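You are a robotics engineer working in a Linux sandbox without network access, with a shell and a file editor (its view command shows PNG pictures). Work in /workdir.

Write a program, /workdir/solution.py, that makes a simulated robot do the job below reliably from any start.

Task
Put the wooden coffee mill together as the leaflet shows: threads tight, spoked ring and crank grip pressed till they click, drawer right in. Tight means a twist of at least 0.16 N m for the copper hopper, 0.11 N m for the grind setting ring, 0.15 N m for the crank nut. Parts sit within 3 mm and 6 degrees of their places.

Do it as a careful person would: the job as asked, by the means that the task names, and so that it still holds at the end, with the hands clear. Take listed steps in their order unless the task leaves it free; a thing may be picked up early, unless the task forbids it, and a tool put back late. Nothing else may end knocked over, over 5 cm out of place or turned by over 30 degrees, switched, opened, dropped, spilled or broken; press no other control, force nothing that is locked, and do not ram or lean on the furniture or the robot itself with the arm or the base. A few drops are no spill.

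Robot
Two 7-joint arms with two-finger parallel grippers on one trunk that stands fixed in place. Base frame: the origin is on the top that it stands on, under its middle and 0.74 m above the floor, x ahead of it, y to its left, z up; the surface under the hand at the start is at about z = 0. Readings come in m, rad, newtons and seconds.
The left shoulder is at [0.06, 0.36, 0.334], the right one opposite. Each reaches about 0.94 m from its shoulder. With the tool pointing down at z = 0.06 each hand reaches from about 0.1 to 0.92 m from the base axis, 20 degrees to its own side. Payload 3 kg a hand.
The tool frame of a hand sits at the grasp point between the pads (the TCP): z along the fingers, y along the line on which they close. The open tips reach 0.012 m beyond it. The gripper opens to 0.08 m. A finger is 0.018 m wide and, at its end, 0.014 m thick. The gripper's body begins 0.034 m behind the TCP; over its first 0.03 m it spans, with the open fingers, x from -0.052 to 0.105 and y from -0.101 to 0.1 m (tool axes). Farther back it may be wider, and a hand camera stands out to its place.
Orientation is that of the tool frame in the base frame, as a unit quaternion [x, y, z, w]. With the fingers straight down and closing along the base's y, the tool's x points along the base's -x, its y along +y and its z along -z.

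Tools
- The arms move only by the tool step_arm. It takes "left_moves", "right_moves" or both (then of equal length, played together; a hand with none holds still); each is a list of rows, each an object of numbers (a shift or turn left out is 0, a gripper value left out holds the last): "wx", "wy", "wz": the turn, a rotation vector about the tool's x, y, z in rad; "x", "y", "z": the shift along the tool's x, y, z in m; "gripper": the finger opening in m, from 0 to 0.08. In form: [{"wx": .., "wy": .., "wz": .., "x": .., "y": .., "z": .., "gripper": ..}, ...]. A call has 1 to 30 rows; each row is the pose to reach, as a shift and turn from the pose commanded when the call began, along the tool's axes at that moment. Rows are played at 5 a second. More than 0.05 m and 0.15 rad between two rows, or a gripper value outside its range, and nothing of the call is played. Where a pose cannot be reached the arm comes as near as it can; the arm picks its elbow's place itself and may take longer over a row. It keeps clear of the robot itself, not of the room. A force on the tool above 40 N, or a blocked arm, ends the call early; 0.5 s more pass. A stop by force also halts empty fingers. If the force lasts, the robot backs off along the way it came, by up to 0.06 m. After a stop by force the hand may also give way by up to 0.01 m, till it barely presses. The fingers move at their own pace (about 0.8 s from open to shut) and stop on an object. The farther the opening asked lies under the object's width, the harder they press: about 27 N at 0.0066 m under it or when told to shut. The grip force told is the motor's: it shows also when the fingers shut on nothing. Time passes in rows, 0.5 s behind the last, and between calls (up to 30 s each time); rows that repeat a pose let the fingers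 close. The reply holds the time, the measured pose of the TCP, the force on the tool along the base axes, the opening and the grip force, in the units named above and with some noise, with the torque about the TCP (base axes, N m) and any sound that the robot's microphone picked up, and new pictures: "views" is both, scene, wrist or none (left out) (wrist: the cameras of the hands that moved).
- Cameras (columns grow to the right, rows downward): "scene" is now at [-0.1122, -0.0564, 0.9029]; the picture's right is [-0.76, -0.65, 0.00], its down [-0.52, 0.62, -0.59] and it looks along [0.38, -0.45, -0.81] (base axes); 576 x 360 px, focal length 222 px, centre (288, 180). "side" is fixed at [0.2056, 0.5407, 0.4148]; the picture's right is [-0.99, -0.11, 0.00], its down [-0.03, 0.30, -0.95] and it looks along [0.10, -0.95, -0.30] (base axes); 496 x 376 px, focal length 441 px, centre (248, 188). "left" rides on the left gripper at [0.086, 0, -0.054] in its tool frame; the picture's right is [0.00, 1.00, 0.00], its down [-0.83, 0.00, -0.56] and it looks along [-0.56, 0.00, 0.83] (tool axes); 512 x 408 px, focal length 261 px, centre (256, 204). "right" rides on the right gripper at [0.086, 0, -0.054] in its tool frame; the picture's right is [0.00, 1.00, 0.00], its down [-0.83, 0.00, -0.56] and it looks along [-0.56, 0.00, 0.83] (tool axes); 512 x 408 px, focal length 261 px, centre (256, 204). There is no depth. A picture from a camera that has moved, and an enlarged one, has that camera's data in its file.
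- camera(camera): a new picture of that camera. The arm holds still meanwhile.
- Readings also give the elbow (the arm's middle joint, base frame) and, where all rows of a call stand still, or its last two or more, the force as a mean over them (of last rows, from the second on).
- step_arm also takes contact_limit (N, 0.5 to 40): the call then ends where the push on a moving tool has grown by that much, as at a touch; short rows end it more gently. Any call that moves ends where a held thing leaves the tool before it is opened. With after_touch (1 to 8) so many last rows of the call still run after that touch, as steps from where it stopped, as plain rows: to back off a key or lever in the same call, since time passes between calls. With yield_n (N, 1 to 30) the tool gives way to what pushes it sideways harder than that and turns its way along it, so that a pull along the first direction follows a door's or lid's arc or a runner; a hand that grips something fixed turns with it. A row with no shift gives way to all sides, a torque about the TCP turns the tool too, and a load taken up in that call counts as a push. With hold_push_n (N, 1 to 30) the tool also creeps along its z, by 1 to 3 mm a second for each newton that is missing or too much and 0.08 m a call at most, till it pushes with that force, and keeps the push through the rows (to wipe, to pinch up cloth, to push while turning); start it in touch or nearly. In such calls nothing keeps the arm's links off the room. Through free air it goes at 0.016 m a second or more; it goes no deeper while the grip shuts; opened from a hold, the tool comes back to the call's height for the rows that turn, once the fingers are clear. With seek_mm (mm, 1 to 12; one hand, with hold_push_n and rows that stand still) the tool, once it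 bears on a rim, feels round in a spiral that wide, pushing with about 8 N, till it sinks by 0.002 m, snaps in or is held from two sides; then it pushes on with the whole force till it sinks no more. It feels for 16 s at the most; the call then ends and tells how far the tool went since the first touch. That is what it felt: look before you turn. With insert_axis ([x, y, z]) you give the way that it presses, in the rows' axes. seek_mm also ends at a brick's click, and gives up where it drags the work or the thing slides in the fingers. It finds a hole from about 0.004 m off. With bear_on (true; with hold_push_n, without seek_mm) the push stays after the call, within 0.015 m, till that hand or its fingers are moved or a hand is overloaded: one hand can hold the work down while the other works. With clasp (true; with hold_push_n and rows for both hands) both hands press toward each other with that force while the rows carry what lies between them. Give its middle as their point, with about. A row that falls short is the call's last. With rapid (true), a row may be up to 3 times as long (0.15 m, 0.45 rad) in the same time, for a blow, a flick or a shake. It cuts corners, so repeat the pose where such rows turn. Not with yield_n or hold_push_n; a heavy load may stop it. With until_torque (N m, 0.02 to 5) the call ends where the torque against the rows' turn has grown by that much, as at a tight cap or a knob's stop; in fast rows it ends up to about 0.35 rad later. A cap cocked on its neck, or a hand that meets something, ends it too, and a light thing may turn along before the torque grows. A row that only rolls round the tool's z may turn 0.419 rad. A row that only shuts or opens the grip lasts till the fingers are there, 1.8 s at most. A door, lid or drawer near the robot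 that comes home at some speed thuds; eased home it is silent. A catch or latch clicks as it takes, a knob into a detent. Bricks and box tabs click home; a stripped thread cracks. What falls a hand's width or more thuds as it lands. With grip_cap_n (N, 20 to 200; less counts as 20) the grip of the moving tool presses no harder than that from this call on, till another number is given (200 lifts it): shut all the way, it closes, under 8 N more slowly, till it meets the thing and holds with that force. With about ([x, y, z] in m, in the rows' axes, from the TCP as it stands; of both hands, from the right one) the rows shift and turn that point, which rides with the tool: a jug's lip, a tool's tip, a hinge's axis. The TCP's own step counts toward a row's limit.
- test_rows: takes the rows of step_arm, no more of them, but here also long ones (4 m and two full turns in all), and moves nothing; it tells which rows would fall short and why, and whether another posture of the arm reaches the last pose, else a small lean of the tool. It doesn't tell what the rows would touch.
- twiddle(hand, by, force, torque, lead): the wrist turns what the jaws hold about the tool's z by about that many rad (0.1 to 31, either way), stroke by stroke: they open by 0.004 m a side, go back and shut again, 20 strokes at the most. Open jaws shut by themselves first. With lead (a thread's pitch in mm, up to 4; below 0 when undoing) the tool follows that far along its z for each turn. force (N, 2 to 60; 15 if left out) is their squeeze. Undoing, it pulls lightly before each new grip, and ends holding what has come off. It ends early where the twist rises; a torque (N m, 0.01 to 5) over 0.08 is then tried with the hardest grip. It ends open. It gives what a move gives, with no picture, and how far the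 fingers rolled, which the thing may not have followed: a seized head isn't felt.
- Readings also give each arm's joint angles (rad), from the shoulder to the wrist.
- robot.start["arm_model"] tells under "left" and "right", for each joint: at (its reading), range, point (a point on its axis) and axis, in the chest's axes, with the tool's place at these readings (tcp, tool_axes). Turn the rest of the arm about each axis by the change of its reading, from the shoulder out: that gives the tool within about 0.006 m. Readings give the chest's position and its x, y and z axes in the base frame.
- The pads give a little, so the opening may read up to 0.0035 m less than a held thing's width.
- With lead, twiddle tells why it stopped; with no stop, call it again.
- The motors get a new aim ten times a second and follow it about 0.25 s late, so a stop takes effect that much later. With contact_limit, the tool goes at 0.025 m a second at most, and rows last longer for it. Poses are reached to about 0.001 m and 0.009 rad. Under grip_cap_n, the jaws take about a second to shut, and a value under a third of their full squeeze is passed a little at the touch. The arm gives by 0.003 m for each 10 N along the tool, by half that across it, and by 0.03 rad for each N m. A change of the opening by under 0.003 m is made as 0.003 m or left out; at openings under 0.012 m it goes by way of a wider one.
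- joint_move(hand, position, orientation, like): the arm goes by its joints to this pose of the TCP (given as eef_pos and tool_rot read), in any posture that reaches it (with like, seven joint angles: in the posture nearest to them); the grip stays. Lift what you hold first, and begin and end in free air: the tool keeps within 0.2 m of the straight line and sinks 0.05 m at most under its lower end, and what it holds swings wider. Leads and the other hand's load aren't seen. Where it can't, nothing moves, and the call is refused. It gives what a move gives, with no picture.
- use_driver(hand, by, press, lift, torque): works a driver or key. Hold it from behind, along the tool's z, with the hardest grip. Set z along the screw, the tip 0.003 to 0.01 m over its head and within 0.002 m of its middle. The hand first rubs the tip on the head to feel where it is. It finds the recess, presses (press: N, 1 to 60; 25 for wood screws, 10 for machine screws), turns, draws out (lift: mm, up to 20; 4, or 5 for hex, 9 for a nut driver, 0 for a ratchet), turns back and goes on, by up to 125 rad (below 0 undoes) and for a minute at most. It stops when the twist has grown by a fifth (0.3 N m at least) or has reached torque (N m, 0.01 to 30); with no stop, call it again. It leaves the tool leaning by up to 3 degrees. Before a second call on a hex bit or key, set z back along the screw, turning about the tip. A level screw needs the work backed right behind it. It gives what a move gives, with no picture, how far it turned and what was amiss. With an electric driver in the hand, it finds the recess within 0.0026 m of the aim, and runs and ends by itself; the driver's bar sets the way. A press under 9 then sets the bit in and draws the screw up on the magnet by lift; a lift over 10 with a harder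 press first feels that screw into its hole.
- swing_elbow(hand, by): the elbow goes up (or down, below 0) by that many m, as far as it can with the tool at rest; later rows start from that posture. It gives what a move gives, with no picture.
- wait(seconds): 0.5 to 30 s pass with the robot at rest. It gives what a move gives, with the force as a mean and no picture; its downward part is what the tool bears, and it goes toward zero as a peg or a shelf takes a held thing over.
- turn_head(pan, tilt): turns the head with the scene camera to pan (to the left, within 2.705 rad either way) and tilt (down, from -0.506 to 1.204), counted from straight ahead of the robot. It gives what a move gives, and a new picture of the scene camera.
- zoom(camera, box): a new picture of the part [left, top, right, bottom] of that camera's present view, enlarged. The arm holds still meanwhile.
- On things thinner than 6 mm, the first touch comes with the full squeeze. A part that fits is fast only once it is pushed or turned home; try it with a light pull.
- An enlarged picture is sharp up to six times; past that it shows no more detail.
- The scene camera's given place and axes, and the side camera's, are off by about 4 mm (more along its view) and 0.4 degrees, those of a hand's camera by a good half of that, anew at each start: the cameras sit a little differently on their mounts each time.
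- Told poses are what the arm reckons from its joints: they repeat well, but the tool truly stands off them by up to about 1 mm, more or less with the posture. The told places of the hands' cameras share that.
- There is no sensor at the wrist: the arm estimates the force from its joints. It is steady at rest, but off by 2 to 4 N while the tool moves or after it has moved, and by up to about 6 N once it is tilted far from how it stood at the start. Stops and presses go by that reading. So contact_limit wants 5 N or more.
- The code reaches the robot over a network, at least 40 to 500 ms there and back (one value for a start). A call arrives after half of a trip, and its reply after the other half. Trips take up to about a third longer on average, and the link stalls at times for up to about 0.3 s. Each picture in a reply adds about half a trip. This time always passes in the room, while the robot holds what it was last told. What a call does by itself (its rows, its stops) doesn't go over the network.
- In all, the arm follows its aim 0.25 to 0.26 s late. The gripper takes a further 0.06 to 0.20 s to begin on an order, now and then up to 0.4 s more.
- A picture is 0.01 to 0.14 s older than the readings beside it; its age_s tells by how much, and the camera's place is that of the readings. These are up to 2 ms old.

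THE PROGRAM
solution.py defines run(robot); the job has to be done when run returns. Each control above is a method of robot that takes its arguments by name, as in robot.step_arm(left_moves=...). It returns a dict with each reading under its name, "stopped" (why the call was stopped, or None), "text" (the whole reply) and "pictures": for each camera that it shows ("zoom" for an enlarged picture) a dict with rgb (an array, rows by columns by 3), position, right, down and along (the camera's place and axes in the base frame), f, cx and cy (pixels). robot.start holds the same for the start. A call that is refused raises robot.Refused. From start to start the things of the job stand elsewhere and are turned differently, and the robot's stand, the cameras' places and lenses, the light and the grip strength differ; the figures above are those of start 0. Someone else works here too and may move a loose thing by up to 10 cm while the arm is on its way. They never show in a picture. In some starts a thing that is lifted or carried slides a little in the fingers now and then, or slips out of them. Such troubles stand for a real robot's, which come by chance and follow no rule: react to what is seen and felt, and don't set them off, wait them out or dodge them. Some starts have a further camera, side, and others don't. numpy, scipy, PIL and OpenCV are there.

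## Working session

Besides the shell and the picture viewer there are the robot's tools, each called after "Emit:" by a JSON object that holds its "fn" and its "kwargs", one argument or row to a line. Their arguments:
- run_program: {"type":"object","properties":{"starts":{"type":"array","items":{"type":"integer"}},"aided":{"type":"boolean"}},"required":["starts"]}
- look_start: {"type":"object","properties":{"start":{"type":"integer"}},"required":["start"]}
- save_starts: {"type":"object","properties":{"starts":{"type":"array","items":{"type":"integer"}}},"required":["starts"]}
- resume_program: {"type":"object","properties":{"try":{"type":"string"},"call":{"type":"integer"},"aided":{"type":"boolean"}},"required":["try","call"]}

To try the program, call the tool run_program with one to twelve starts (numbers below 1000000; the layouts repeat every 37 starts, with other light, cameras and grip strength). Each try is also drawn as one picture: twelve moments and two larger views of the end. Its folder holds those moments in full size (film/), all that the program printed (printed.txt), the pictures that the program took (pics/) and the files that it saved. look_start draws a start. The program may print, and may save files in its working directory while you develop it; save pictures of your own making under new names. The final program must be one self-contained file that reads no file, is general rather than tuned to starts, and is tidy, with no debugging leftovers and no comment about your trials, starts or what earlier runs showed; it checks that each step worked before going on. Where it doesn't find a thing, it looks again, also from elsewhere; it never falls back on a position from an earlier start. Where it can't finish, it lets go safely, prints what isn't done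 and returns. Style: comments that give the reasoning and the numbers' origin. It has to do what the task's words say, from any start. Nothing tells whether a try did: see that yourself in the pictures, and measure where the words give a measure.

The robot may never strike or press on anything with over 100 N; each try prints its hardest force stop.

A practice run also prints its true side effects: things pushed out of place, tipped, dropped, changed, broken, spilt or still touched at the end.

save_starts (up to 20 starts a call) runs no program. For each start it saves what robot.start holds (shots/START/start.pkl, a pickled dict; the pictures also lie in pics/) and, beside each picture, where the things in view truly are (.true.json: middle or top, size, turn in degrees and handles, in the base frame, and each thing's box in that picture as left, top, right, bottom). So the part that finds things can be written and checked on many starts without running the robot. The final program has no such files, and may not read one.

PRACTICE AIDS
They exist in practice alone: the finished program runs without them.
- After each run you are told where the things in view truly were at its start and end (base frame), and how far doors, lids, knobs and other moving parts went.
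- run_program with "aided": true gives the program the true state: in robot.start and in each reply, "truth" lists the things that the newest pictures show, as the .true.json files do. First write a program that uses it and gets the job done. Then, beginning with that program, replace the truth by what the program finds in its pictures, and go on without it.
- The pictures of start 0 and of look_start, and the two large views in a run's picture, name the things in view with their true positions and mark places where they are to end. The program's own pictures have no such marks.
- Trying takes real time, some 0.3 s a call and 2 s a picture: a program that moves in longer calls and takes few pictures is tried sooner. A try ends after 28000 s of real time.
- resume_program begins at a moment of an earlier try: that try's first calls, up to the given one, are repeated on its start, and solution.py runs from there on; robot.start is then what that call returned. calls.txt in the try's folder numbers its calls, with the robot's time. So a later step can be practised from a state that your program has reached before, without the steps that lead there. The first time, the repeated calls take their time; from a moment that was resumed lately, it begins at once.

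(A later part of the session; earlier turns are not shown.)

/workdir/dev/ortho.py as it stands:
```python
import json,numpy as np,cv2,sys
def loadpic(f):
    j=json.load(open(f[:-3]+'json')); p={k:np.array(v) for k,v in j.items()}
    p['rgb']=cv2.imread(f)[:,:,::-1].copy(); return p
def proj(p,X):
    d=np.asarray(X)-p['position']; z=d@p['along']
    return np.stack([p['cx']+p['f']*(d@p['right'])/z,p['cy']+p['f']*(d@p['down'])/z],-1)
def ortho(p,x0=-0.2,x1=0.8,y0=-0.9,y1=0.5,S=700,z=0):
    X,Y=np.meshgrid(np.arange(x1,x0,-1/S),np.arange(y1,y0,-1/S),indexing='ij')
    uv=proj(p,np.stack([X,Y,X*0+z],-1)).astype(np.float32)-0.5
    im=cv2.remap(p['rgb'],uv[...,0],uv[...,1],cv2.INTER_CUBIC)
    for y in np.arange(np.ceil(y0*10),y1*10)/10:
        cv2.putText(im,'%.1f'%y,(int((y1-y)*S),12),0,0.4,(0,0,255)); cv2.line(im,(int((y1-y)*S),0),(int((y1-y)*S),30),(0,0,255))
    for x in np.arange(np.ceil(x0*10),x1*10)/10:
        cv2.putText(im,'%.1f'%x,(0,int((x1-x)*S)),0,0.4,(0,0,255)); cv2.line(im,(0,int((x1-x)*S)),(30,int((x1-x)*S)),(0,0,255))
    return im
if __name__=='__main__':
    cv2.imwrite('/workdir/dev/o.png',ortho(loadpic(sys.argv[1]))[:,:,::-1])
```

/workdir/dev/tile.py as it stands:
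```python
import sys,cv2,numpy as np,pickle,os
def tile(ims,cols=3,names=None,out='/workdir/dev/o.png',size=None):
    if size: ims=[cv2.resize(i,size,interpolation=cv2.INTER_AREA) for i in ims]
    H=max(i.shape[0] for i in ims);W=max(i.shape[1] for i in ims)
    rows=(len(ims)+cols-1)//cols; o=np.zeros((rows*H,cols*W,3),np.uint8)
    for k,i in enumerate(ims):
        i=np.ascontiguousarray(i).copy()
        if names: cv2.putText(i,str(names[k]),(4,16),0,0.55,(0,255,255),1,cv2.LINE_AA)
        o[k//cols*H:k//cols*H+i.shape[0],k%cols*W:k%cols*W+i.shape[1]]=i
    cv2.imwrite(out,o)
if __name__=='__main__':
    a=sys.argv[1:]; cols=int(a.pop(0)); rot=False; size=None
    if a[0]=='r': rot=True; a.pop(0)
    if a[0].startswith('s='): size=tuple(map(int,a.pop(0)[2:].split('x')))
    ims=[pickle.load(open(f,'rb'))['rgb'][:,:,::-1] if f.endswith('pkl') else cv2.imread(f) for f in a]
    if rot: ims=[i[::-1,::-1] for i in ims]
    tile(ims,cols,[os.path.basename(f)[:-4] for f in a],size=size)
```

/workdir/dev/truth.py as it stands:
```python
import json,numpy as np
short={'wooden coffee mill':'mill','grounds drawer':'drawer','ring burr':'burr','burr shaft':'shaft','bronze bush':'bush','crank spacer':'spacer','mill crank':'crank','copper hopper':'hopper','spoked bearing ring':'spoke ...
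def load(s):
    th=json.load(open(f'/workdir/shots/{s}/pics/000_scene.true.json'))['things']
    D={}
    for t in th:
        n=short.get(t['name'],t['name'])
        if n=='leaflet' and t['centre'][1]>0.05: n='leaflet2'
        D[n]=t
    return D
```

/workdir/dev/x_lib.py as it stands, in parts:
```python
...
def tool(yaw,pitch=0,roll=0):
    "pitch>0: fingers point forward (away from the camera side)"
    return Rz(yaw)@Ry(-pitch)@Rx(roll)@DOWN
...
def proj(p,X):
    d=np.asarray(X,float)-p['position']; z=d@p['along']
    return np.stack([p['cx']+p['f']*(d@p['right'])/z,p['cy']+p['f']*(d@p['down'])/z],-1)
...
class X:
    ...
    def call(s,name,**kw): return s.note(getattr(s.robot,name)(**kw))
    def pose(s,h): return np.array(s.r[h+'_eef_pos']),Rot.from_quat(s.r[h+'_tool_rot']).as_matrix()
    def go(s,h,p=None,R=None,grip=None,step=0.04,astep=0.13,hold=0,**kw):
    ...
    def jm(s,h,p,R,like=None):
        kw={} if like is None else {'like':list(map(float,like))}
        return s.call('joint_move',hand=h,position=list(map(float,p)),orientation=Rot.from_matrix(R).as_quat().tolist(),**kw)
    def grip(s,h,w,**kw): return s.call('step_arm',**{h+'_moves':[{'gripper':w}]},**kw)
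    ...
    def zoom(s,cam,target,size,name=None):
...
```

View /workdir/dev/o.png

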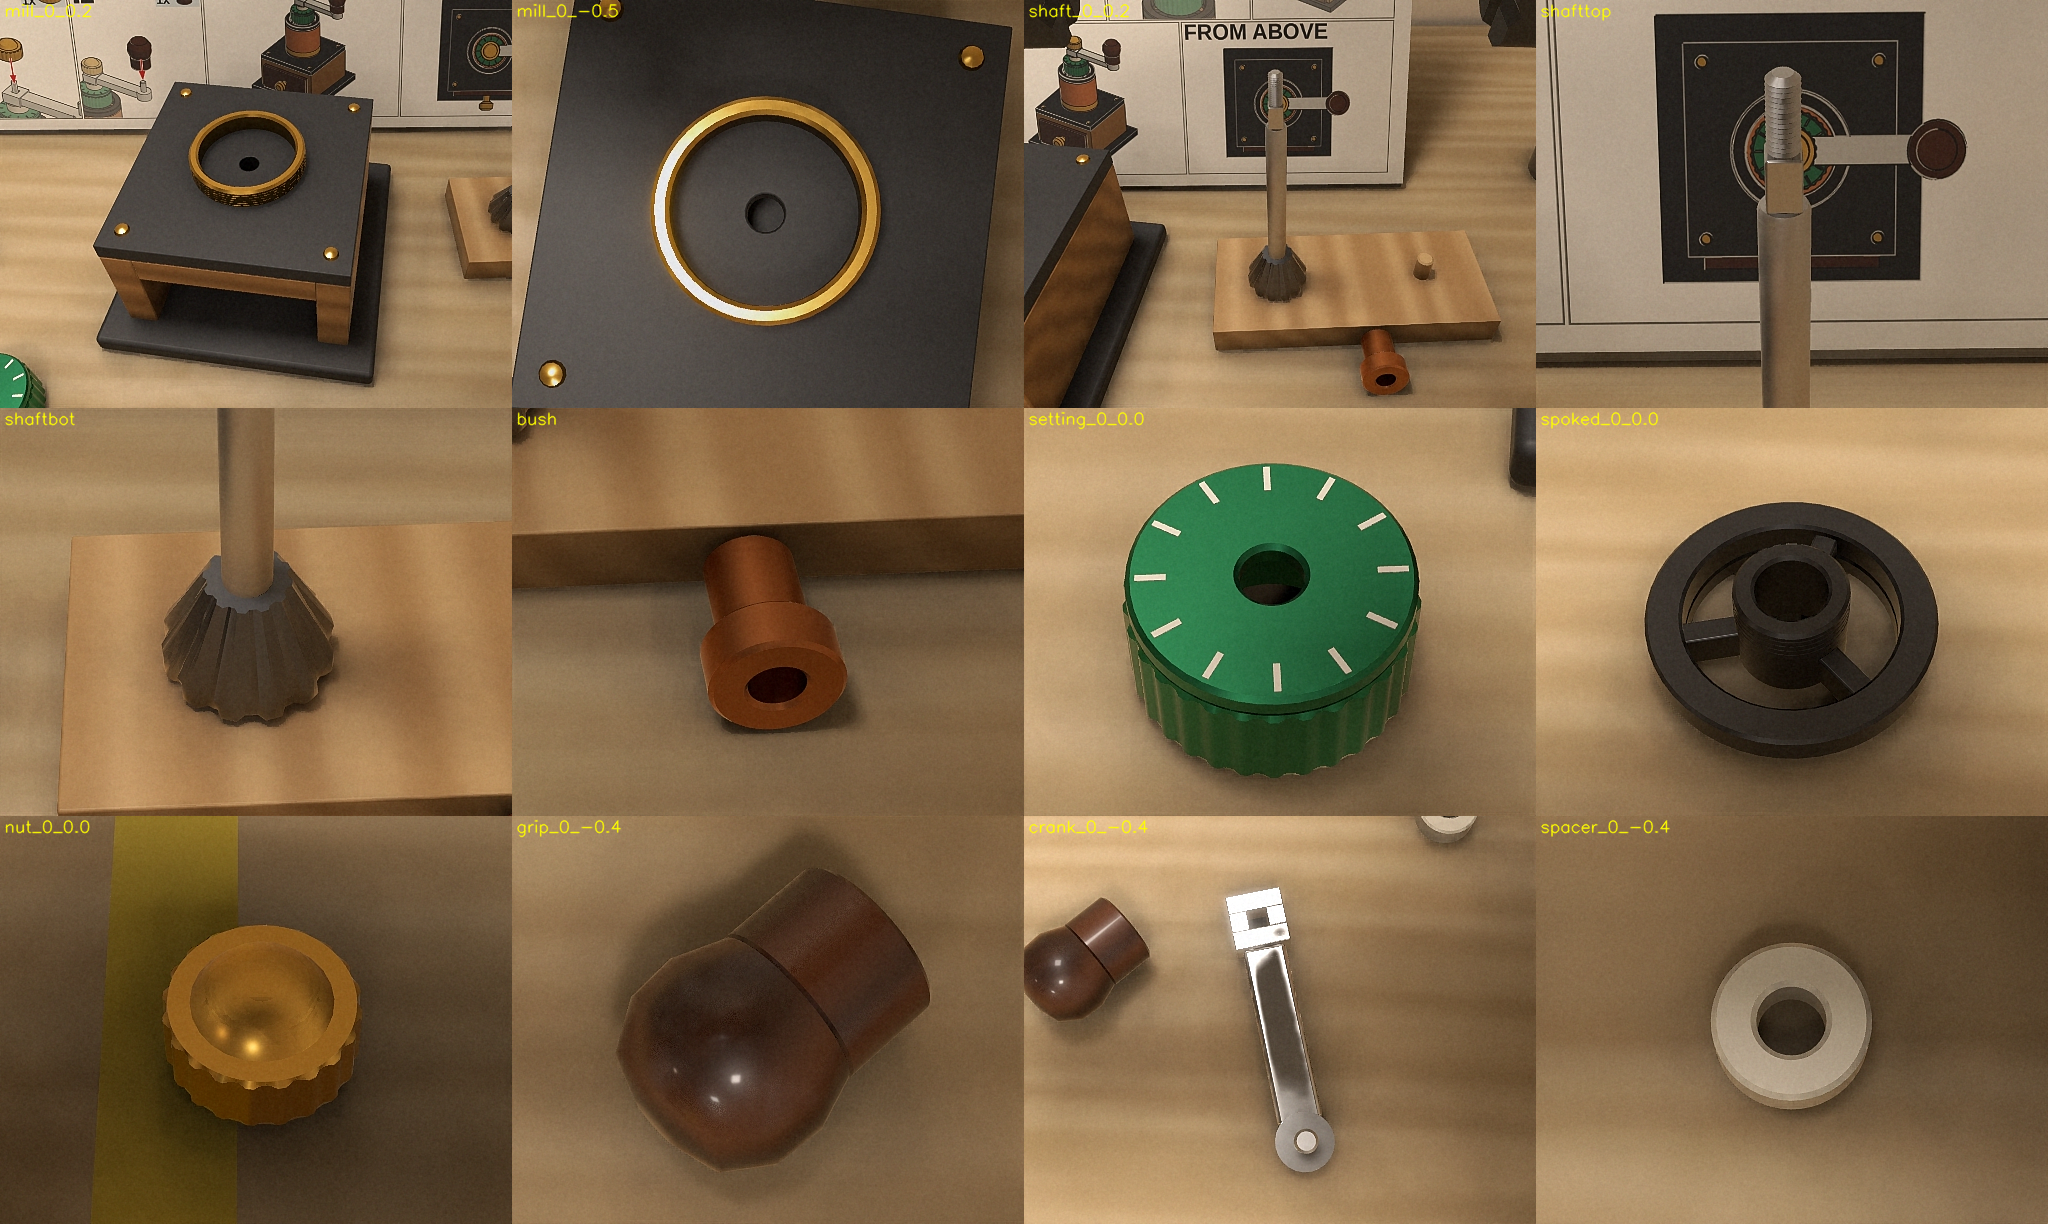

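```bash
cd /workdir
cat > dev/kin0.py <<'E'
import pickle,numpy as np,glob,os
from scipy.spatial.transform import Rotation as Rot
np.set_printoptions(precision=4,suppress=True,linewidth=150)
def fk(m,q):
    R=np.eye(3);t=np.zeros(3);P=[];A=[]
    for a,p,q0,qi in zip(m['axis'],m['point'],m['at'],q):
        a=np.array(a)/np.linalg.norm(a);p=np.array(p)
        P.append(R@p+t);A.append(R@a)
        r=Rot.from_rotvec(a*(qi-q0)).as_matrix()
        t=t+R@(p-r@p);R=R@r
    return R@m['tcp']+t,R@np.array(m['tool_axes']).T,np.array(P),np.array(A)
for s in (0,1,2,13):
    d=pickle.load(open(f'shots/{s}/start.pkl','rb'))
    for h in('right','left'):
        m=d['arm_model'][h]
        p,R,P,A=fk(m,np.zeros(7)); print(s,h,p,R.ravel())
        if s==0: print(np.c_[P,A])
        print(m['range'][6],np.array(m['at'])-d[h+'_joint angles'])
d=pickle.load(open(f'shots/0/start.pkl','rb'));m=d['arm_model']['right']
for f in sorted(glob.glob('runs/005_start0/*.pkl'),key=os.path.getmtime):
    r=pickle.load(open(f,'rb'))['r'];q=r['right_joint angles'];p,R,P,A=fk(m,q)
    print(f[16:],q,r['right_elbow'],p+r['chest position']-r['right_eef_pos'],P[3]+r['chest position']-r['right_elbow'])
E
python3 dev/kin0.py
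```

```text
0 right [-0.0281 -0.36    0.9071] [ 1.      0.0001  0.     -0.0001  1.      0.     -0.     -0.      1.    ]
[[ 0.06   -0.36    0.      0.      0.      1.    ]
 [ 0.06   -0.36    0.      0.0001  1.      0.    ]
 [ 0.06   -0.36    0.316   0.      0.      1.    ]
 [ 0.1425 -0.36    0.3161  0.0001  1.      0.    ]
 [ 0.0599 -0.36    0.7    -0.0001  0.      1.    ]
 [ 0.0599 -0.36    0.7     0.0001  1.     -0.    ]
 [-0.0281 -0.36    0.8071  0.      0.      1.    ]]
[-3.64774, 2.07694] [ 0.0008 -0.0003  0.0005 -0.0001 -0.001  -0.     -0.0005]
0 left [-0.028   0.36    0.9071] [ 1.      0.0003 -0.     -0.0003  1.      0.      0.     -0.      1.    ]
[[ 0.06    0.36    0.      0.      0.     -1.    ]
 [ 0.06    0.36    0.      0.0001  1.      0.    ]
 [ 0.0599  0.36    0.316   0.     -0.     -1.    ]
 [ 0.1425  0.36    0.316   0.0001  1.      0.    ]
 [ 0.06    0.36    0.7    -0.      0.0001 -1.    ]
 [ 0.06    0.36    0.7     0.0003  1.      0.0001]
 [-0.0281  0.36    0.8071  0.     -0.     -1.    ]]
[-3.64774, 2.07694] [-0.0009 -0.0004  0.0002  0.0003 -0.0011 -0.0007 -0.0004]
1 right [-0.028 -0.36   0.907] [ 1.     -0.     -0.0001  0.      1.     -0.0001  0.      0.0001  1.    ]
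[-3.64774, 2.07694] [ 0.0002 -0.0003  0.0006  0.0009 -0.0005 -0.0011  0.0006]
1 left [-0.0281  0.36    0.907 ] [ 1.      0.0001 -0.     -0.0001  1.     -0.      0.      0.      1.    ]
[-3.64774, 2.07694] [ 0.001   0.0005 -0.0009 -0.0006  0.0003 -0.0006 -0.    ]
2 right [-0.028  -0.36    0.9071] [ 1.     -0.     -0.0001  0.      1.     -0.      0.0001  0.      1.    ]
[-3.64774, 2.07694] [ 0.0002  0.0007 -0.0007 -0.0004  0.0006 -0.0003 -0.0004]
2 left [-0.0282  0.3599  0.9071] [ 1.     -0.0001 -0.0002  0.0001  1.     -0.      0.0002  0.      1.    ]
[-3.64774, 2.07694] [ 0.0001 -0.0003 -0.0006  0.0004  0.0005  0.001  -0.0004]
13 right [-0.028  -0.36    0.9071] [ 1.     -0.     -0.0002  0.      1.     -0.      0.0002  0.      1.    ]
[-3.64774, 2.07694] [ 0.0007  0.0008 -0.0004 -0.0002 -0.0012 -0.0007 -0.0002]
13 left [-0.0282  0.36    0.907 ] [ 1. -0.  0.  0.  1.  0. -0. -0.  1.]
[-3.64774, 2.07694] [-0.0011  0.0007 -0.0003  0.0001  0.0001 -0.0012  0.0004]
mill_0_0.2.pkl [0.84, -1.222, -1.026, 3.03, -1.107, 1.168, 0.778] [-0.076, -0.617, 0.4822] [0.0003 0.     0.0002] [ 0.0001 -0.0003  0.    ]
mill_0_-0.5.pkl [1.789, -0.792, -1.618, 2.299, -0.618, 1.442, 0.651] [0.19, -0.5639, 0.553] [-0.0003 -0.0003 -0.0002] [-0.0002 -0.0005  0.0003]
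shaft_0_0.2.pkl [0.576, -0.843, -1.166, 2.96, -1.133, 0.74, 0.438] [-0.0779, -0.54, 0.568] [ 0.0002 -0.0006  0.0004] [-0.0005 -0.0003  0.0005]
shafttop.pkl [0.576, -0.843, -1.166, 2.96, -1.133, 0.74, 0.438] [-0.0779, -0.54, 0.568] [ 0.0002 -0.0006  0.0004] [-0.0005 -0.0003  0.0005]
shaftbot.pkl [0.576, -0.843, -1.166, 2.96, -1.133, 0.74, 0.438] [-0.0779, -0.54, 0.568] [ 0.0002 -0.0006  0.0004] [-0.0005 -0.0003  0.0005]
bush.pkl [0.576, -0.843, -1.166, 2.96, -1.133, 0.74, 0.438] [-0.0779, -0.54, 0.568] [ 0.0002 -0.0006  0.0004] [-0.0005 -0.0003  0.0005]
setting_0_0.0.pkl [1.325, -0.372, -1.004, 2.991, -0.726, 0.471, 1.026] [0.11, -0.4479, 0.6451] [0.0003 0.0001 0.0001] [-0.0004 -0.0004 -0.0005]
spoked_0_0.0.pkl [1.806, 0.047, -1.185, 2.717, 0.115, 0.408, 0.511] [0.1239, -0.298, 0.6479] [ 0.0003 -0.0002 -0.0003] [-0.0002  0.0004  0.0003]
nut_0_0.0.pkl [1.349, 0.611, -0.812, 2.042, 0.653, 0.759, 0.134] [0.169, -0.1509, 0.5601] [ 0.0002  0.0002 -0.0001] [-0.0004 -0.      0.0002]
grip_0_-0.4.pkl [1.593, -0.457, -1.082, 2.957, -0.236, 0.777, 0.824] [0.1349, -0.463, 0.635] [ 0.0002 -0.0001 -0.0001] [ 0.0003 -0.     -0.0003]
crank_0_-0.4.pkl [1.438, -1.183, -1.344, 3.032, -0.901, 1.33, 1.203] [0.1019, -0.6538, 0.4708] [-0.0001  0.0001 -0.0002] [-0.      0.0001 -0.0001]
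spacer_0_-0.4.pkl [1.445, -1.119, -1.555, 2.859, -1.04, 1.339, 1.011] [0.1059, -0.6522, 0.473] [ 0.0003  0.     -0.    ] [0.0004 0.0003 0.0002]
hopper_0_-0.4.pkl [1.363, -1.14, -1.395, 2.873, -0.915, 1.391, 0.976] [0.081, -0.6521, 0.479] [0.0004 0.0001 0.0003] [0.0005 0.0001 0.0001]
```

```bash
cd /workdir; cat > dev/x_kin.py <<'E'

def rz(a):
    a=np.asarray(a,float);c,s=np.cos(a),np.sin(a);o,z=np.ones_like(a),np.zeros_like(a)
    return np.stack([c,-s,z,s,c,z,z,z,o],-1).reshape(a.shape+(3,3))
def ry(a):
    a=np.asarray(a,float);c,s=np.cos(a),np.sin(a);o,z=np.ones_like(a),np.zeros_like(a)
    return np.stack([c,z,s,z,o,z,-s,z,c],-1).reshape(a.shape+(3,3))
def wrap(a): return (a+np.pi)%(2*np.pi)-np.pi
JP=np.array([[0,0,0],[0,0,0],[0,0,.316],[.0825,0,.316],[0,0,.7],[0,0,.7],[-.088,0,.807],[-.088,0,.907]])
class Kin:
    def __init__(s,start,h):
        m=start['arm_model'][h]; s.sh=np.array(m['point'][0])+start['chest position']
        s.sign=np.array([1,1,1,1,1,1,1.]) if h=='right' else np.array([-1,1,-1,1,-1,1,-1.])
        s.lo,s.hi=np.array(m['range']).T
    def frames(s,q):
        q=np.asarray(q)*s.sign;R=np.broadcast_to(np.eye(3),q.shape[:-1]+(3,3));p=np.broadcast_to(s.sh,q.shape[:-1]+(3,));Rs=[];ps=[]
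        for k in range(7):
            R=R@(ry if k%2 else rz)(q[...,k]);Rs.append(R);ps.append(p);p=p+R@(JP[k+1]-JP[k])
        return Rs+[R],ps+[p]
    def ik(s,p,R,n=180,margin=0.0):
        q7=np.linspace(s.lo[6],s.hi[6],n)*s.sign[6]
        R6=R@rz(-q7); W=np.asarray(p)-s.sh-R6@(JP[7]-JP[5])
        a,b=JP[3],JP[5]-JP[3];la,lb=np.linalg.norm(a),np.linalg.norm(b)
        c=((W*W).sum(-1)-la*la-lb*lb)/(2*la*lb); ok=abs(c)<1
        q7,R6,W,c=q7[ok],R6[ok],W[ok],c[ok]
        q4=np.arccos(c)+np.arctan2(a[0],a[2])-np.arctan2(b[0],b[2])
        v4=ry(-q4)@a+b; v6=np.einsum('nji,nj->ni',R6,W)
        c=v4[:,2]/np.hypot(v6[:,0],v6[:,2]); out=[]
        for sg in(1,-1):
            q6=sg*np.arccos(np.clip(c,-1,1))-np.arctan2(v6[:,0],v6[:,2])
            v5=np.einsum('nij,nj->ni',ry(q6),v6)
            q5=np.arctan2(v4[:,1],v4[:,0])-np.arctan2(v5[:,1],v5[:,0])
            R3=R6@ry(-q6)@rz(-q5)@ry(-q4)
            for f in(1,-1):
                q2=f*np.arccos(np.clip(R3[:,2,2],-1,1));q1=np.arctan2(f*R3[:,1,2],f*R3[:,0,2]);q3=np.arctan2(f*R3[:,2,1],-f*R3[:,2,0])
                out.append((np.c_[q1,q2,q3,q4,wrap(q5),wrap(q6-1.3)+1.3,q7]*s.sign)[abs(c)<1])
        q=np.vstack(out); return q[((q>s.lo+margin)&(q<s.hi-margin)).all(1)]
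E
cat > dev/t.py <<'E'
exec(open('/workdir/dev/x_lib.py').read());exec(open('/workdir/dev/x_kin.py').read())
np.set_printoptions(precision=3,suppress=True,linewidth=150)
d=pickle.load(open('shots/0/start.pkl','rb'))
for h in('left','right'):
    k=Kin(d,h);R,p=k.frames(d[h+'_joint angles']);print(p[-1]-d[h+'_eef_pos'])
k=Kin(d,'right')
for P,yaw in (([0.175,-0.478,0.03],0),([0.175,-0.478,0.03],1.5),([0.175,-0.478,0.15],0),([0.175,-0.478,0.25],0)):
    q=k.ik(P,tool(yaw),60); R,p=k.frames(q); print(P,yaw,abs(p[-1]-P).max(),abs(R[-1]-tool(yaw)).max()); print(np.c_[q,p[3]][abs(q[:,0])<2])
E
python3 dev/t.py
```

```text
[-0. -0. -0.]
[-0. -0. -0.]
[0.175, -0.478, 0.03] 0 1.6653345369377348e-16 6.776640512151952e-16
[[-0.651  0.25   0.019  2.878  2.821 -0.015 -3.454  0.187 -0.455  0.62 ]
 [-0.613  0.247  0.014  2.886  2.757 -0.009 -3.357  0.189 -0.449  0.62 ]
 [-0.57   0.243  0.005  2.896  2.694 -0.003 -3.26   0.192 -0.444  0.621]
 [-0.521  0.239 -0.012  2.907  2.63   0.006 -3.163  0.194 -0.438  0.621]
 [-0.462  0.235 -0.037  2.92   2.567  0.016 -3.066  0.196 -0.431  0.622]
 [-0.393  0.231 -0.074  2.934  2.504  0.028 -2.969  0.199 -0.424  0.623]
 [-0.309  0.228 -0.124  2.949  2.441  0.043 -2.872  0.201 -0.416  0.623]
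 [-0.207  0.225 -0.192  2.965  2.379  0.062 -2.774  0.203 -0.406  0.624]
 [-0.084  0.225 -0.28   2.982  2.319  0.084 -2.677  0.205 -0.395  0.624]
 [ 0.063  0.229 -0.39   3.001  2.259  0.112 -2.58   0.208 -0.382  0.624]
 [ 0.232  0.24  -0.52   3.02   2.203  0.147 -2.483  0.21  -0.367  0.624]
 [-1.964  0.254  0.624  3.034 -2.163  0.178  0.816  0.049 -0.512  0.623]
 [-1.781  0.236  0.483  3.014 -2.218  0.136  0.913  0.067 -0.51   0.624]
 [-1.617  0.227  0.357  2.996 -2.275  0.104  1.01   0.082 -0.508  0.624]
 [-1.477  0.225  0.253  2.977 -2.335  0.077  1.107  0.095 -0.506  0.624]
 [-1.36   0.226  0.171  2.96  -2.396  0.056  1.204  0.105 -0.504  0.624]
 [-1.264  0.229  0.109  2.945 -2.458  0.039  1.301  0.114 -0.502  0.623]
 [-1.184  0.232  0.062  2.93  -2.521  0.025  1.398  0.123 -0.5    0.623]
 [-1.118  0.237  0.029  2.916 -2.584  0.013  1.495  0.13  -0.498  0.622]
 [-1.062  0.241  0.007  2.904 -2.648  0.003  1.592  0.136 -0.495  0.621]
 [-1.015  0.244 -0.008  2.893 -2.711 -0.005  1.689  0.142 -0.493  0.621]
 [-0.974  0.248 -0.016  2.884 -2.775 -0.011  1.786  0.148 -0.491  0.62 ]
 [-0.937  0.251 -0.019  2.876 -2.839 -0.016  1.883  0.153 -0.488  0.62 ]
 [ 1.178 -0.254 -2.518  3.034 -2.163  0.178  0.816  0.049 -0.512  0.623]
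 [ 1.361 -0.236 -2.659  3.014 -2.218  0.136  0.913  0.067 -0.51   0.624]
 [ 1.524 -0.227 -2.784  2.996 -2.275  0.104  1.01   0.082 -0.508  0.624]]
[0.175, -0.478, 0.03] 1.5 2.220446049250313e-16 4.579669976578771e-16
[[-1.878  0.244  0.558  3.025 -2.188  0.157 -0.64   0.058 -0.511  0.624]
 [-1.703  0.231  0.423  3.006 -2.244  0.12  -0.543  0.074 -0.509  0.624]
 [-1.55   0.225  0.307  2.987 -2.303  0.091 -0.446  0.088 -0.507  0.624]
 [-1.421  0.225  0.213  2.97  -2.363  0.067 -0.349  0.1   -0.505  0.624]
 [-1.314  0.227  0.14   2.953 -2.425  0.048 -0.252  0.11  -0.503  0.624]
 [-1.225  0.23   0.086  2.938 -2.487  0.032 -0.155  0.118 -0.501  0.623]
 [-1.152  0.234  0.046  2.923 -2.55   0.019 -0.058  0.126 -0.499  0.622]
 [-1.091  0.238  0.018  2.91  -2.613  0.008  0.039  0.133 -0.497  0.622]
 [-1.04   0.242 -0.001  2.899 -2.677 -0.     0.136  0.139 -0.494  0.621]
 [-0.995  0.246 -0.012  2.889 -2.74  -0.008  0.233  0.145 -0.492  0.62 ]
 [-0.956  0.249 -0.018  2.88  -2.804 -0.013  0.33   0.15  -0.49   0.62 ]
 [-0.661  0.251  0.019  2.876  2.84  -0.016  1.301  0.186 -0.456  0.62 ]
 [-0.625  0.248  0.016  2.883  2.776 -0.011  1.398  0.189 -0.451  0.62 ]
 [-0.584  0.244  0.008  2.893  2.713 -0.005  1.495  0.191 -0.446  0.621]
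 [-0.536  0.241 -0.006  2.904  2.649  0.003  1.592  0.193 -0.44   0.621]
 [-0.481  0.237 -0.029  2.916  2.586  0.013  1.689  0.196 -0.433  0.622]
 [-0.415  0.232 -0.062  2.929  2.522  0.024  1.786  0.198 -0.426  0.623]
 [-0.336  0.229 -0.107  2.944  2.46   0.039  1.883  0.2   -0.418  0.623]
 [-0.24   0.226 -0.17   2.96   2.398  0.056  1.98   0.202 -0.409  0.624]
 [ 1.263 -0.244 -2.584  3.025 -2.188  0.157 -0.64   0.058 -0.511  0.624]
 [ 1.439 -0.231 -2.719  3.006 -2.244  0.12  -0.543  0.074 -0.509  0.624]
 [ 1.592 -0.225 -2.835  2.987 -2.303  0.091 -0.446  0.088 -0.507  0.624]]
[0.175, -0.478, 0.15] 0 1.6653345369377348e-16 7.535869814270413e-16
[[ 1.267  0.438 -2.336  2.972 -2.536 -0.567  1.495  0.142 -0.299  0.644]
 [ 1.351  0.397 -2.392  2.959 -2.608 -0.544  1.592  0.129 -0.307  0.649]
 [ 1.443  0.362 -2.456  2.948 -2.679 -0.526  1.689  0.119 -0.315  0.652]
 [ 1.545  0.331 -2.527  2.938 -2.749 -0.511  1.786  0.109 -0.322  0.655]
 [ 1.657  0.304 -2.609  2.929 -2.818 -0.499  1.883  0.1   -0.33   0.657]
 [-0.081 -0.311 -0.556  2.931  2.799 -0.502 -3.454  0.027 -0.401  0.656]
 [ 0.029 -0.339 -0.635  2.94   2.729 -0.514 -3.357  0.019 -0.41   0.654]
 [ 0.127 -0.371 -0.704  2.951  2.659 -0.53  -3.26   0.011 -0.42   0.651]
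 [ 0.217 -0.408 -0.765  2.963  2.588 -0.55  -3.163  0.003 -0.431  0.648]
 [ 0.3   -0.45  -0.821  2.976  2.516 -0.574 -3.066 -0.005 -0.443  0.643]
 [-1.875 -0.438  0.806  2.972 -2.536 -0.567  1.495  0.142 -0.299  0.644]
 [-1.791 -0.397  0.749  2.959 -2.608 -0.544  1.592  0.129 -0.307  0.649]
 [-1.699 -0.362  0.686  2.948 -2.679 -0.526  1.689  0.119 -0.315  0.652]
 [-1.597 -0.331  0.614  2.938 -2.749 -0.511  1.786  0.109 -0.322  0.655]
 [-1.485 -0.304  0.533  2.929 -2.818 -0.499  1.883  0.1   -0.33   0.657]]Traceback (most recent call last):
  File "/workdir/dev/t.py", line 8, in <module>
    q=k.ik(P,tool(yaw),60); R,p=k.frames(q); print(P,yaw,abs(p[-1]-P).max(),abs(R[-1]-tool(yaw)).max()); print(np.c_[q,p[3]][abs(q[:,0])<2])
                                                         ~~~~~~~~~~~~~~~~^^
    return umr_maximum(a, axis, None, out, keepdims, initial, where)
ValueError: zero-size array to reduction operation maximum which has no identity
```

```bash
cd /workdir; cat > dev/t.py <<'E'
exec(open('/workdir/dev/x_lib.py').read());exec(open('/workdir/dev/x_kin.py').read())
np.set_printoptions(precision=3,suppress=True,linewidth=150)
d=pickle.load(open('shots/1/start.pkl','rb'))
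k=Kin(d,'right')
a=np.array([0.038,-0.405,0.073,2.637,0.044,0.908,0.084]);b=np.array([-0.089,-0.56,-0.12,2.592,-0.063,1.094,-0.19])
for t in np.arange(1,3.1,.25): R,p=k.frames(a+(b-a)*t);print(t,p[-1],R[-1][:,2])
E
python3 dev/t.py
cat > dev/x2.py <<'E'
np.set_printoptions(precision=3,suppress=True,linewidth=170)
def run(robot):
    x=X(robot); K={h:Kin(robot.start,h) for h in('left','right')}
    Q=lambda h:np.array(x.r[h+'_joint angles'])
    def jq(h,q):
        R,p=K[h].frames(q); t=x.r['t']
        try: r=x.jm(h,p[-1],R[-1],q)
        except robot.Refused as e: print('refused',e); return
        print('jm',q,'err',Q(h)-q,'dp',(x.pose(h)[0]-p[-1])*1000,'dt',round(r['t']-t,1))
    def near(h,p,R,q0):
        q=K[h].ik(p,R,720,0.05); return q[np.argmin(((q-q0)**2).sum(1))]
    # hand outline in the side camera
    h='left'
    for yaw in(0,np.pi/2):
        P=np.array([0.24,0.12,0.26])
        q=near(h,P,tool(yaw),np.array([0.9,-0.5,0,2.6,0,1,0.9+yaw])); jq(h,q)
        x.zoom('side',P+[0,0,0.06],0.24,f'hand{yaw:.0f}')
        x.zoom('side',P+[0,0,0.02],0.1,f'handz{yaw:.0f}')
    x.grip(h,0.03); x.zoom('side',P+[0,0,0.02],0.08,'handc')
    jq(h,near(h,[0.45,0.3,0.4],tool(0),np.array([0,-0.5,0,2.4,0,1.2,0])))
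    h='right'
    q=near(h,[0.38,-0.3,0.25],tool(0),np.array([0.2,-0.5,0,2.8,0,1,0.2])); jq(h,q)
    for i in range(3): x.call('step_arm',right_moves=[{}]*10); print('still',Q(h))
    for i in range(2):
        x.go(h,[0.38,-0.3,0.18],step=0.01); print('down',Q(h),x.r['right_elbow'])
        x.go(h,[0.38,-0.3,0.25],step=0.01); print('up',Q(h),x.r['right_elbow'])
    for yaw in (0.7,1.4,2.1,0,-0.7,-1.4,0):
        x.go(h,R=tool(yaw)); print('yaw',yaw,Q(h),x.r['right_elbow'])
    q1=near(h,[0.28,-0.25,0.16],tool(1.5),np.array([0.3,0,0,2.9,-2.5,0,0.5]))
    q0=Q(h); R,p=K[h].frames(q0+(q1-q0)*np.linspace(0,1,11)[:,None]); print(p[-1].T)
    if p[-1][:,2].min()>0.14:
        jq(h,q1)
        for i in range(2): x.call('step_arm',right_moves=[{}]*10); print('still',Q(h))
        for P in([0.28,-0.25,0.1],[0.28,-0.25,0.16],[0.24,-0.3,0.13],[0.22,-0.4,0.13],[0.19,-0.46,0.12],[0.19,-0.46,0.08],[0.19,-0.46,0.12]):
            x.go(h,P,step=0.02); print(P,x.pose(h)[0],Q(h),x.r['right_elbow'],x.r['text'].split('head pan')[-1])
E
cat dev/x_lib.py dev/x_kin.py dev/x2.py > solution.py
```

```text
1.0 [ 0.426 -0.44   0.341] [ 0.014  0.005 -1.   ]
1.25 [ 0.411 -0.47   0.355] [ 0.017  0.009 -1.   ]
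1.5 [ 0.394 -0.498  0.368] [ 0.019  0.015 -1.   ]
1.75 [ 0.373 -0.524  0.38 ] [ 0.022  0.023 -0.999]
2.0 [ 0.351 -0.549  0.39 ] [ 0.026  0.032 -0.999]
2.25 [ 0.325 -0.571  0.399] [ 0.03   0.044 -0.999]
2.5 [ 0.298 -0.591  0.406] [ 0.036  0.058 -0.998]
2.75 [ 0.269 -0.609  0.412] [ 0.043  0.074 -0.996]
3.0 [ 0.239 -0.624  0.416] [ 0.052  0.092 -0.994]
```

Emit:
{"fn": "run_program", "kwargs": {
  "starts": [0],
  "aided": true
}}

```text
start 0: the program crashed; ended at 47 s after 29 calls; force stops 0; side effects: none; picture: runs/006_start0/film.png
truly, at the start (base frame, m): wooden coffee mill middle [0.427, -0.314, 0.04], turned -98.0 degrees; grounds drawer middle [0.175, -0.478, 0.022], turned -62.0 degrees; ring burr middle [0.532, -0.629, 0.01], turned -7.0 degrees; burr shaft middle [0.438, -0.449, 0.066], turned -88.0 degrees; bronze bush middle [0.4, -0.494, 0.009], turned 92.0 degrees; crank spacer middle [0.272, -0.29, 0.004], turned -151.0 degrees; mill crank middle [0.198, -0.234, 0.012], turned -168.0 degrees; copper hopper middle [0.269, -0.365, 0.028], turned -86.0 degrees; spoked bearing ring middle [0.42, -0.132, 0.01], turned -140.0 degrees; grind setting ring middle [0.342, -0.205, 0.01], turned -88.0 degrees; crank nut middle [0.584, -0.047, 0.009], turned 166.0 degrees; crank grip middle [0.217, -0.172, 0.014], turned -129.0 degrees; shaft holder middle [0.44, -0.484, 0.014], turned -88.0 degrees; leaflet middle [0.614, -0.315, 0.133], turned -90.0 degrees; mesh filter middle [0.44, 0.05, 0.032], turned -90.0 degrees; teal dripper middle [0.31, 0.039, 0.033], turned -90.0 degrees
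truly, at the end (base frame, m): wooden coffee mill middle [0.427, -0.314, 0.04], turned -98.0 degrees; grounds drawer middle [0.175, -0.478, 0.022], turned -62.0 degrees; ring burr middle [0.532, -0.629, 0.01], turned -7.0 degrees; burr shaft middle [0.438, -0.449, 0.066], turned -88.0 degrees; bronze bush middle [0.4, -0.494, 0.009], turned 92.0 degrees; crank spacer middle [0.272, -0.29, 0.004], turned -151.0 degrees; mill crank middle [0.198, -0.234, 0.012], turned -168.0 degrees; copper hopper middle [0.269, -0.365, 0.028], turned -86.0 degrees; spoked bearing ring middle [0.42, -0.132, 0.01], turned -140.0 degrees; grind setting ring middle [0.342, -0.205, 0.01], turned -88.0 degrees; crank nut middle [0.584, -0.047, 0.009], turned 166.0 degrees; crank grip middle [0.217, -0.172, 0.014], turned -129.0 degrees; leaflet middle [0.614, -0.315, 0.133], turned -90.0 degrees; shaft holder middle [0.44, -0.484, 0.014], turned -88.0 degrees; walnut post middle [0.475, 0.29, 0.074], turned -90.0 degrees; walnut post middle [0.475, 0.23, 0.074], turned -90.0 degrees
0
jm [ 0.266 -0.899  0.705  2.886  0.605  1.102  2.021] err [-0.133 -0.089  0.121 -0.018  0.119  0.085 -0.101] dp [ 0.3 -0.3 -0.2] dt 3.2
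jm [ 0.047 -0.518  0.09   2.406  0.047  1.252  0.11 ] err [-0.002  0.003  0.001 -0.003  0.     0.001  0.002] dp [ 0.5  0.2 -0.1] dt 3.7
jm [ 0.193 -0.596 -0.008  2.868 -0.006  0.869  0.19 ] err [-0.005 -0.001  0.008 -0.    -0.003  0.002  0.007] dp [-0.   0.3  0.3] dt 1.5
still [ 0.188 -0.597 -0.002  2.869 -0.007  0.869  0.195]
still [ 0.188 -0.597 -0.002  2.869 -0.007  0.869  0.195]
still [ 0.188 -0.597 -0.002  2.869 -0.007  0.869  0.195]
down [ 0.187 -0.403  0.     2.944 -0.007  0.599  0.195] [0.0131, -0.3691, 0.657]
up [ 0.185 -0.599  0.002  2.869 -0.003  0.871  0.192] [-0.048, -0.3798, 0.6412]
down [ 0.183 -0.4    0.005  2.943 -0.003  0.597  0.194] [0.0141, -0.3678, 0.657]
up [ 0.182 -0.597  0.007  2.869  0.     0.867  0.19 ] [-0.0481, -0.3791, 0.6421]
yaw 0.7 [ 0.316 -0.597 -0.143  2.864 -0.101  0.876 -0.447] [-0.041, -0.4048, 0.6411]
yaw 1.4 [ 0.443 -0.613 -0.281  2.861 -0.206  0.888 -1.056] [-0.0358, -0.431, 0.6379]
yaw 2.1 [ 0.571 -0.644 -0.424  2.859 -0.314  0.904 -1.674] [-0.0301, -0.4591, 0.6319]
yaw 0 [ 0.176 -0.599  0.01   2.869  0.003  0.867  0.187] [-0.0481, -0.378, 0.642]
yaw -0.7 [ 0.044 -0.599  0.152  2.864  0.117  0.878  0.792] [-0.0508, -0.3522, 0.6409]
yaw -1.4 [-0.091 -0.621  0.302  2.868  0.225  0.88   1.414] [-0.0571, -0.325, 0.6369]
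yaw 0 [ 0.171 -0.597  0.016  2.869  0.012  0.867  0.175] [-0.0479, -0.3769, 0.642]
Traceback (most recent call last):
  File "solution.py", line 132, in run
    q1=near(h,[0.28,-0.25,0.16],tool(1.5),np.array([0.3,0,0,2.9,-2.5,0,0.5]))
  File "solution.py", line 114, in near
    q=K[h].ik(p,R,720,0.05); return q[np.argmin(((q-q0)**2).sum(1))]
                                      ~~~~~~~~~^^^^^^^^^^^^^^^^^^^^
ValueError: attempt to get argmin of an empty sequence
```

```bash
cd /workdir; head -5 runs/006_start0/printed.txt; cat > dev/t.py <<'E'
exec(open('/workdir/dev/x_lib.py').read())
import sys; sys.path.insert(0,'dev'); from tile import tile
ims=[]
for n,ax,sz in(('hand0',0,.13),('hand2',1,.13),('handz0',0,.05),('handz2',1,.05),('handc',1,.04)):
    p=pickle.load(open(f'runs/006_start0/{n}.pkl','rb'));r=p['r'];P=np.array(r['left_eef_pos']);R=Rot.from_quat(r['left_tool_rot']).as_matrix()
    g=np.linspace(-sz,sz,600);A,B=np.meshgrid(g,g-sz*0.5)
    Xw=P+A[...,None]*R[:,ax]+B[...,None]*R[:,2]
    uv=proj(p,Xw).astype(np.float32)-.5; im=cv2.remap(p['rgb'],uv[...,0],uv[...,1],cv2.INTER_CUBIC)[:,:,::-1].copy()
    st=0.02 if sz>.1 else .01
    for k in range(-12,13):
        u=int((k*st+sz)/2/sz*599);v=int((k*st+sz*1.5)/2/sz*599)
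        o=im.copy();cv2.line(o,(u,0),(u,600),(0,0,255) if k==0 else (255,255,0));cv2.line(o,(0,v),(600,v),(0,0,255) if k==0 else (255,255,0));im=cv2.addWeighted(im,.6,o,.4,0)
    ims.append(im)
tile(ims,3,['x 20mm','y 20mm','x 10mm','y 10mm','y 10mm'])
E
python3 dev/t.py
```

```text
jm [ 0.909 -0.724  0.021  2.921  0.017  0.944  0.914] err [-0.033  0.003  0.037 -0.001  0.027 -0.    -0.019] dp [-0.1 -0.4 -0.5] dt 3.0
jm [ 0.266 -0.899  0.705  2.886  0.605  1.102  2.021] err [-0.133 -0.089  0.121 -0.018  0.119  0.085 -0.101] dp [ 0.3 -0.3 -0.2] dt 3.2
jm [ 0.047 -0.518  0.09   2.406  0.047  1.252  0.11 ] err [-0.002  0.003  0.001 -0.003  0.     0.001  0.002] dp [ 0.5  0.2 -0.1] dt 3.7
jm [ 0.193 -0.596 -0.008  2.868 -0.006  0.869  0.19 ] err [-0.005 -0.001  0.008 -0.    -0.003  0.002  0.007] dp [-0.   0.3  0.3] dt 1.5
still [ 0.188 -0.597 -0.002  2.869 -0.007  0.869  0.195]
```

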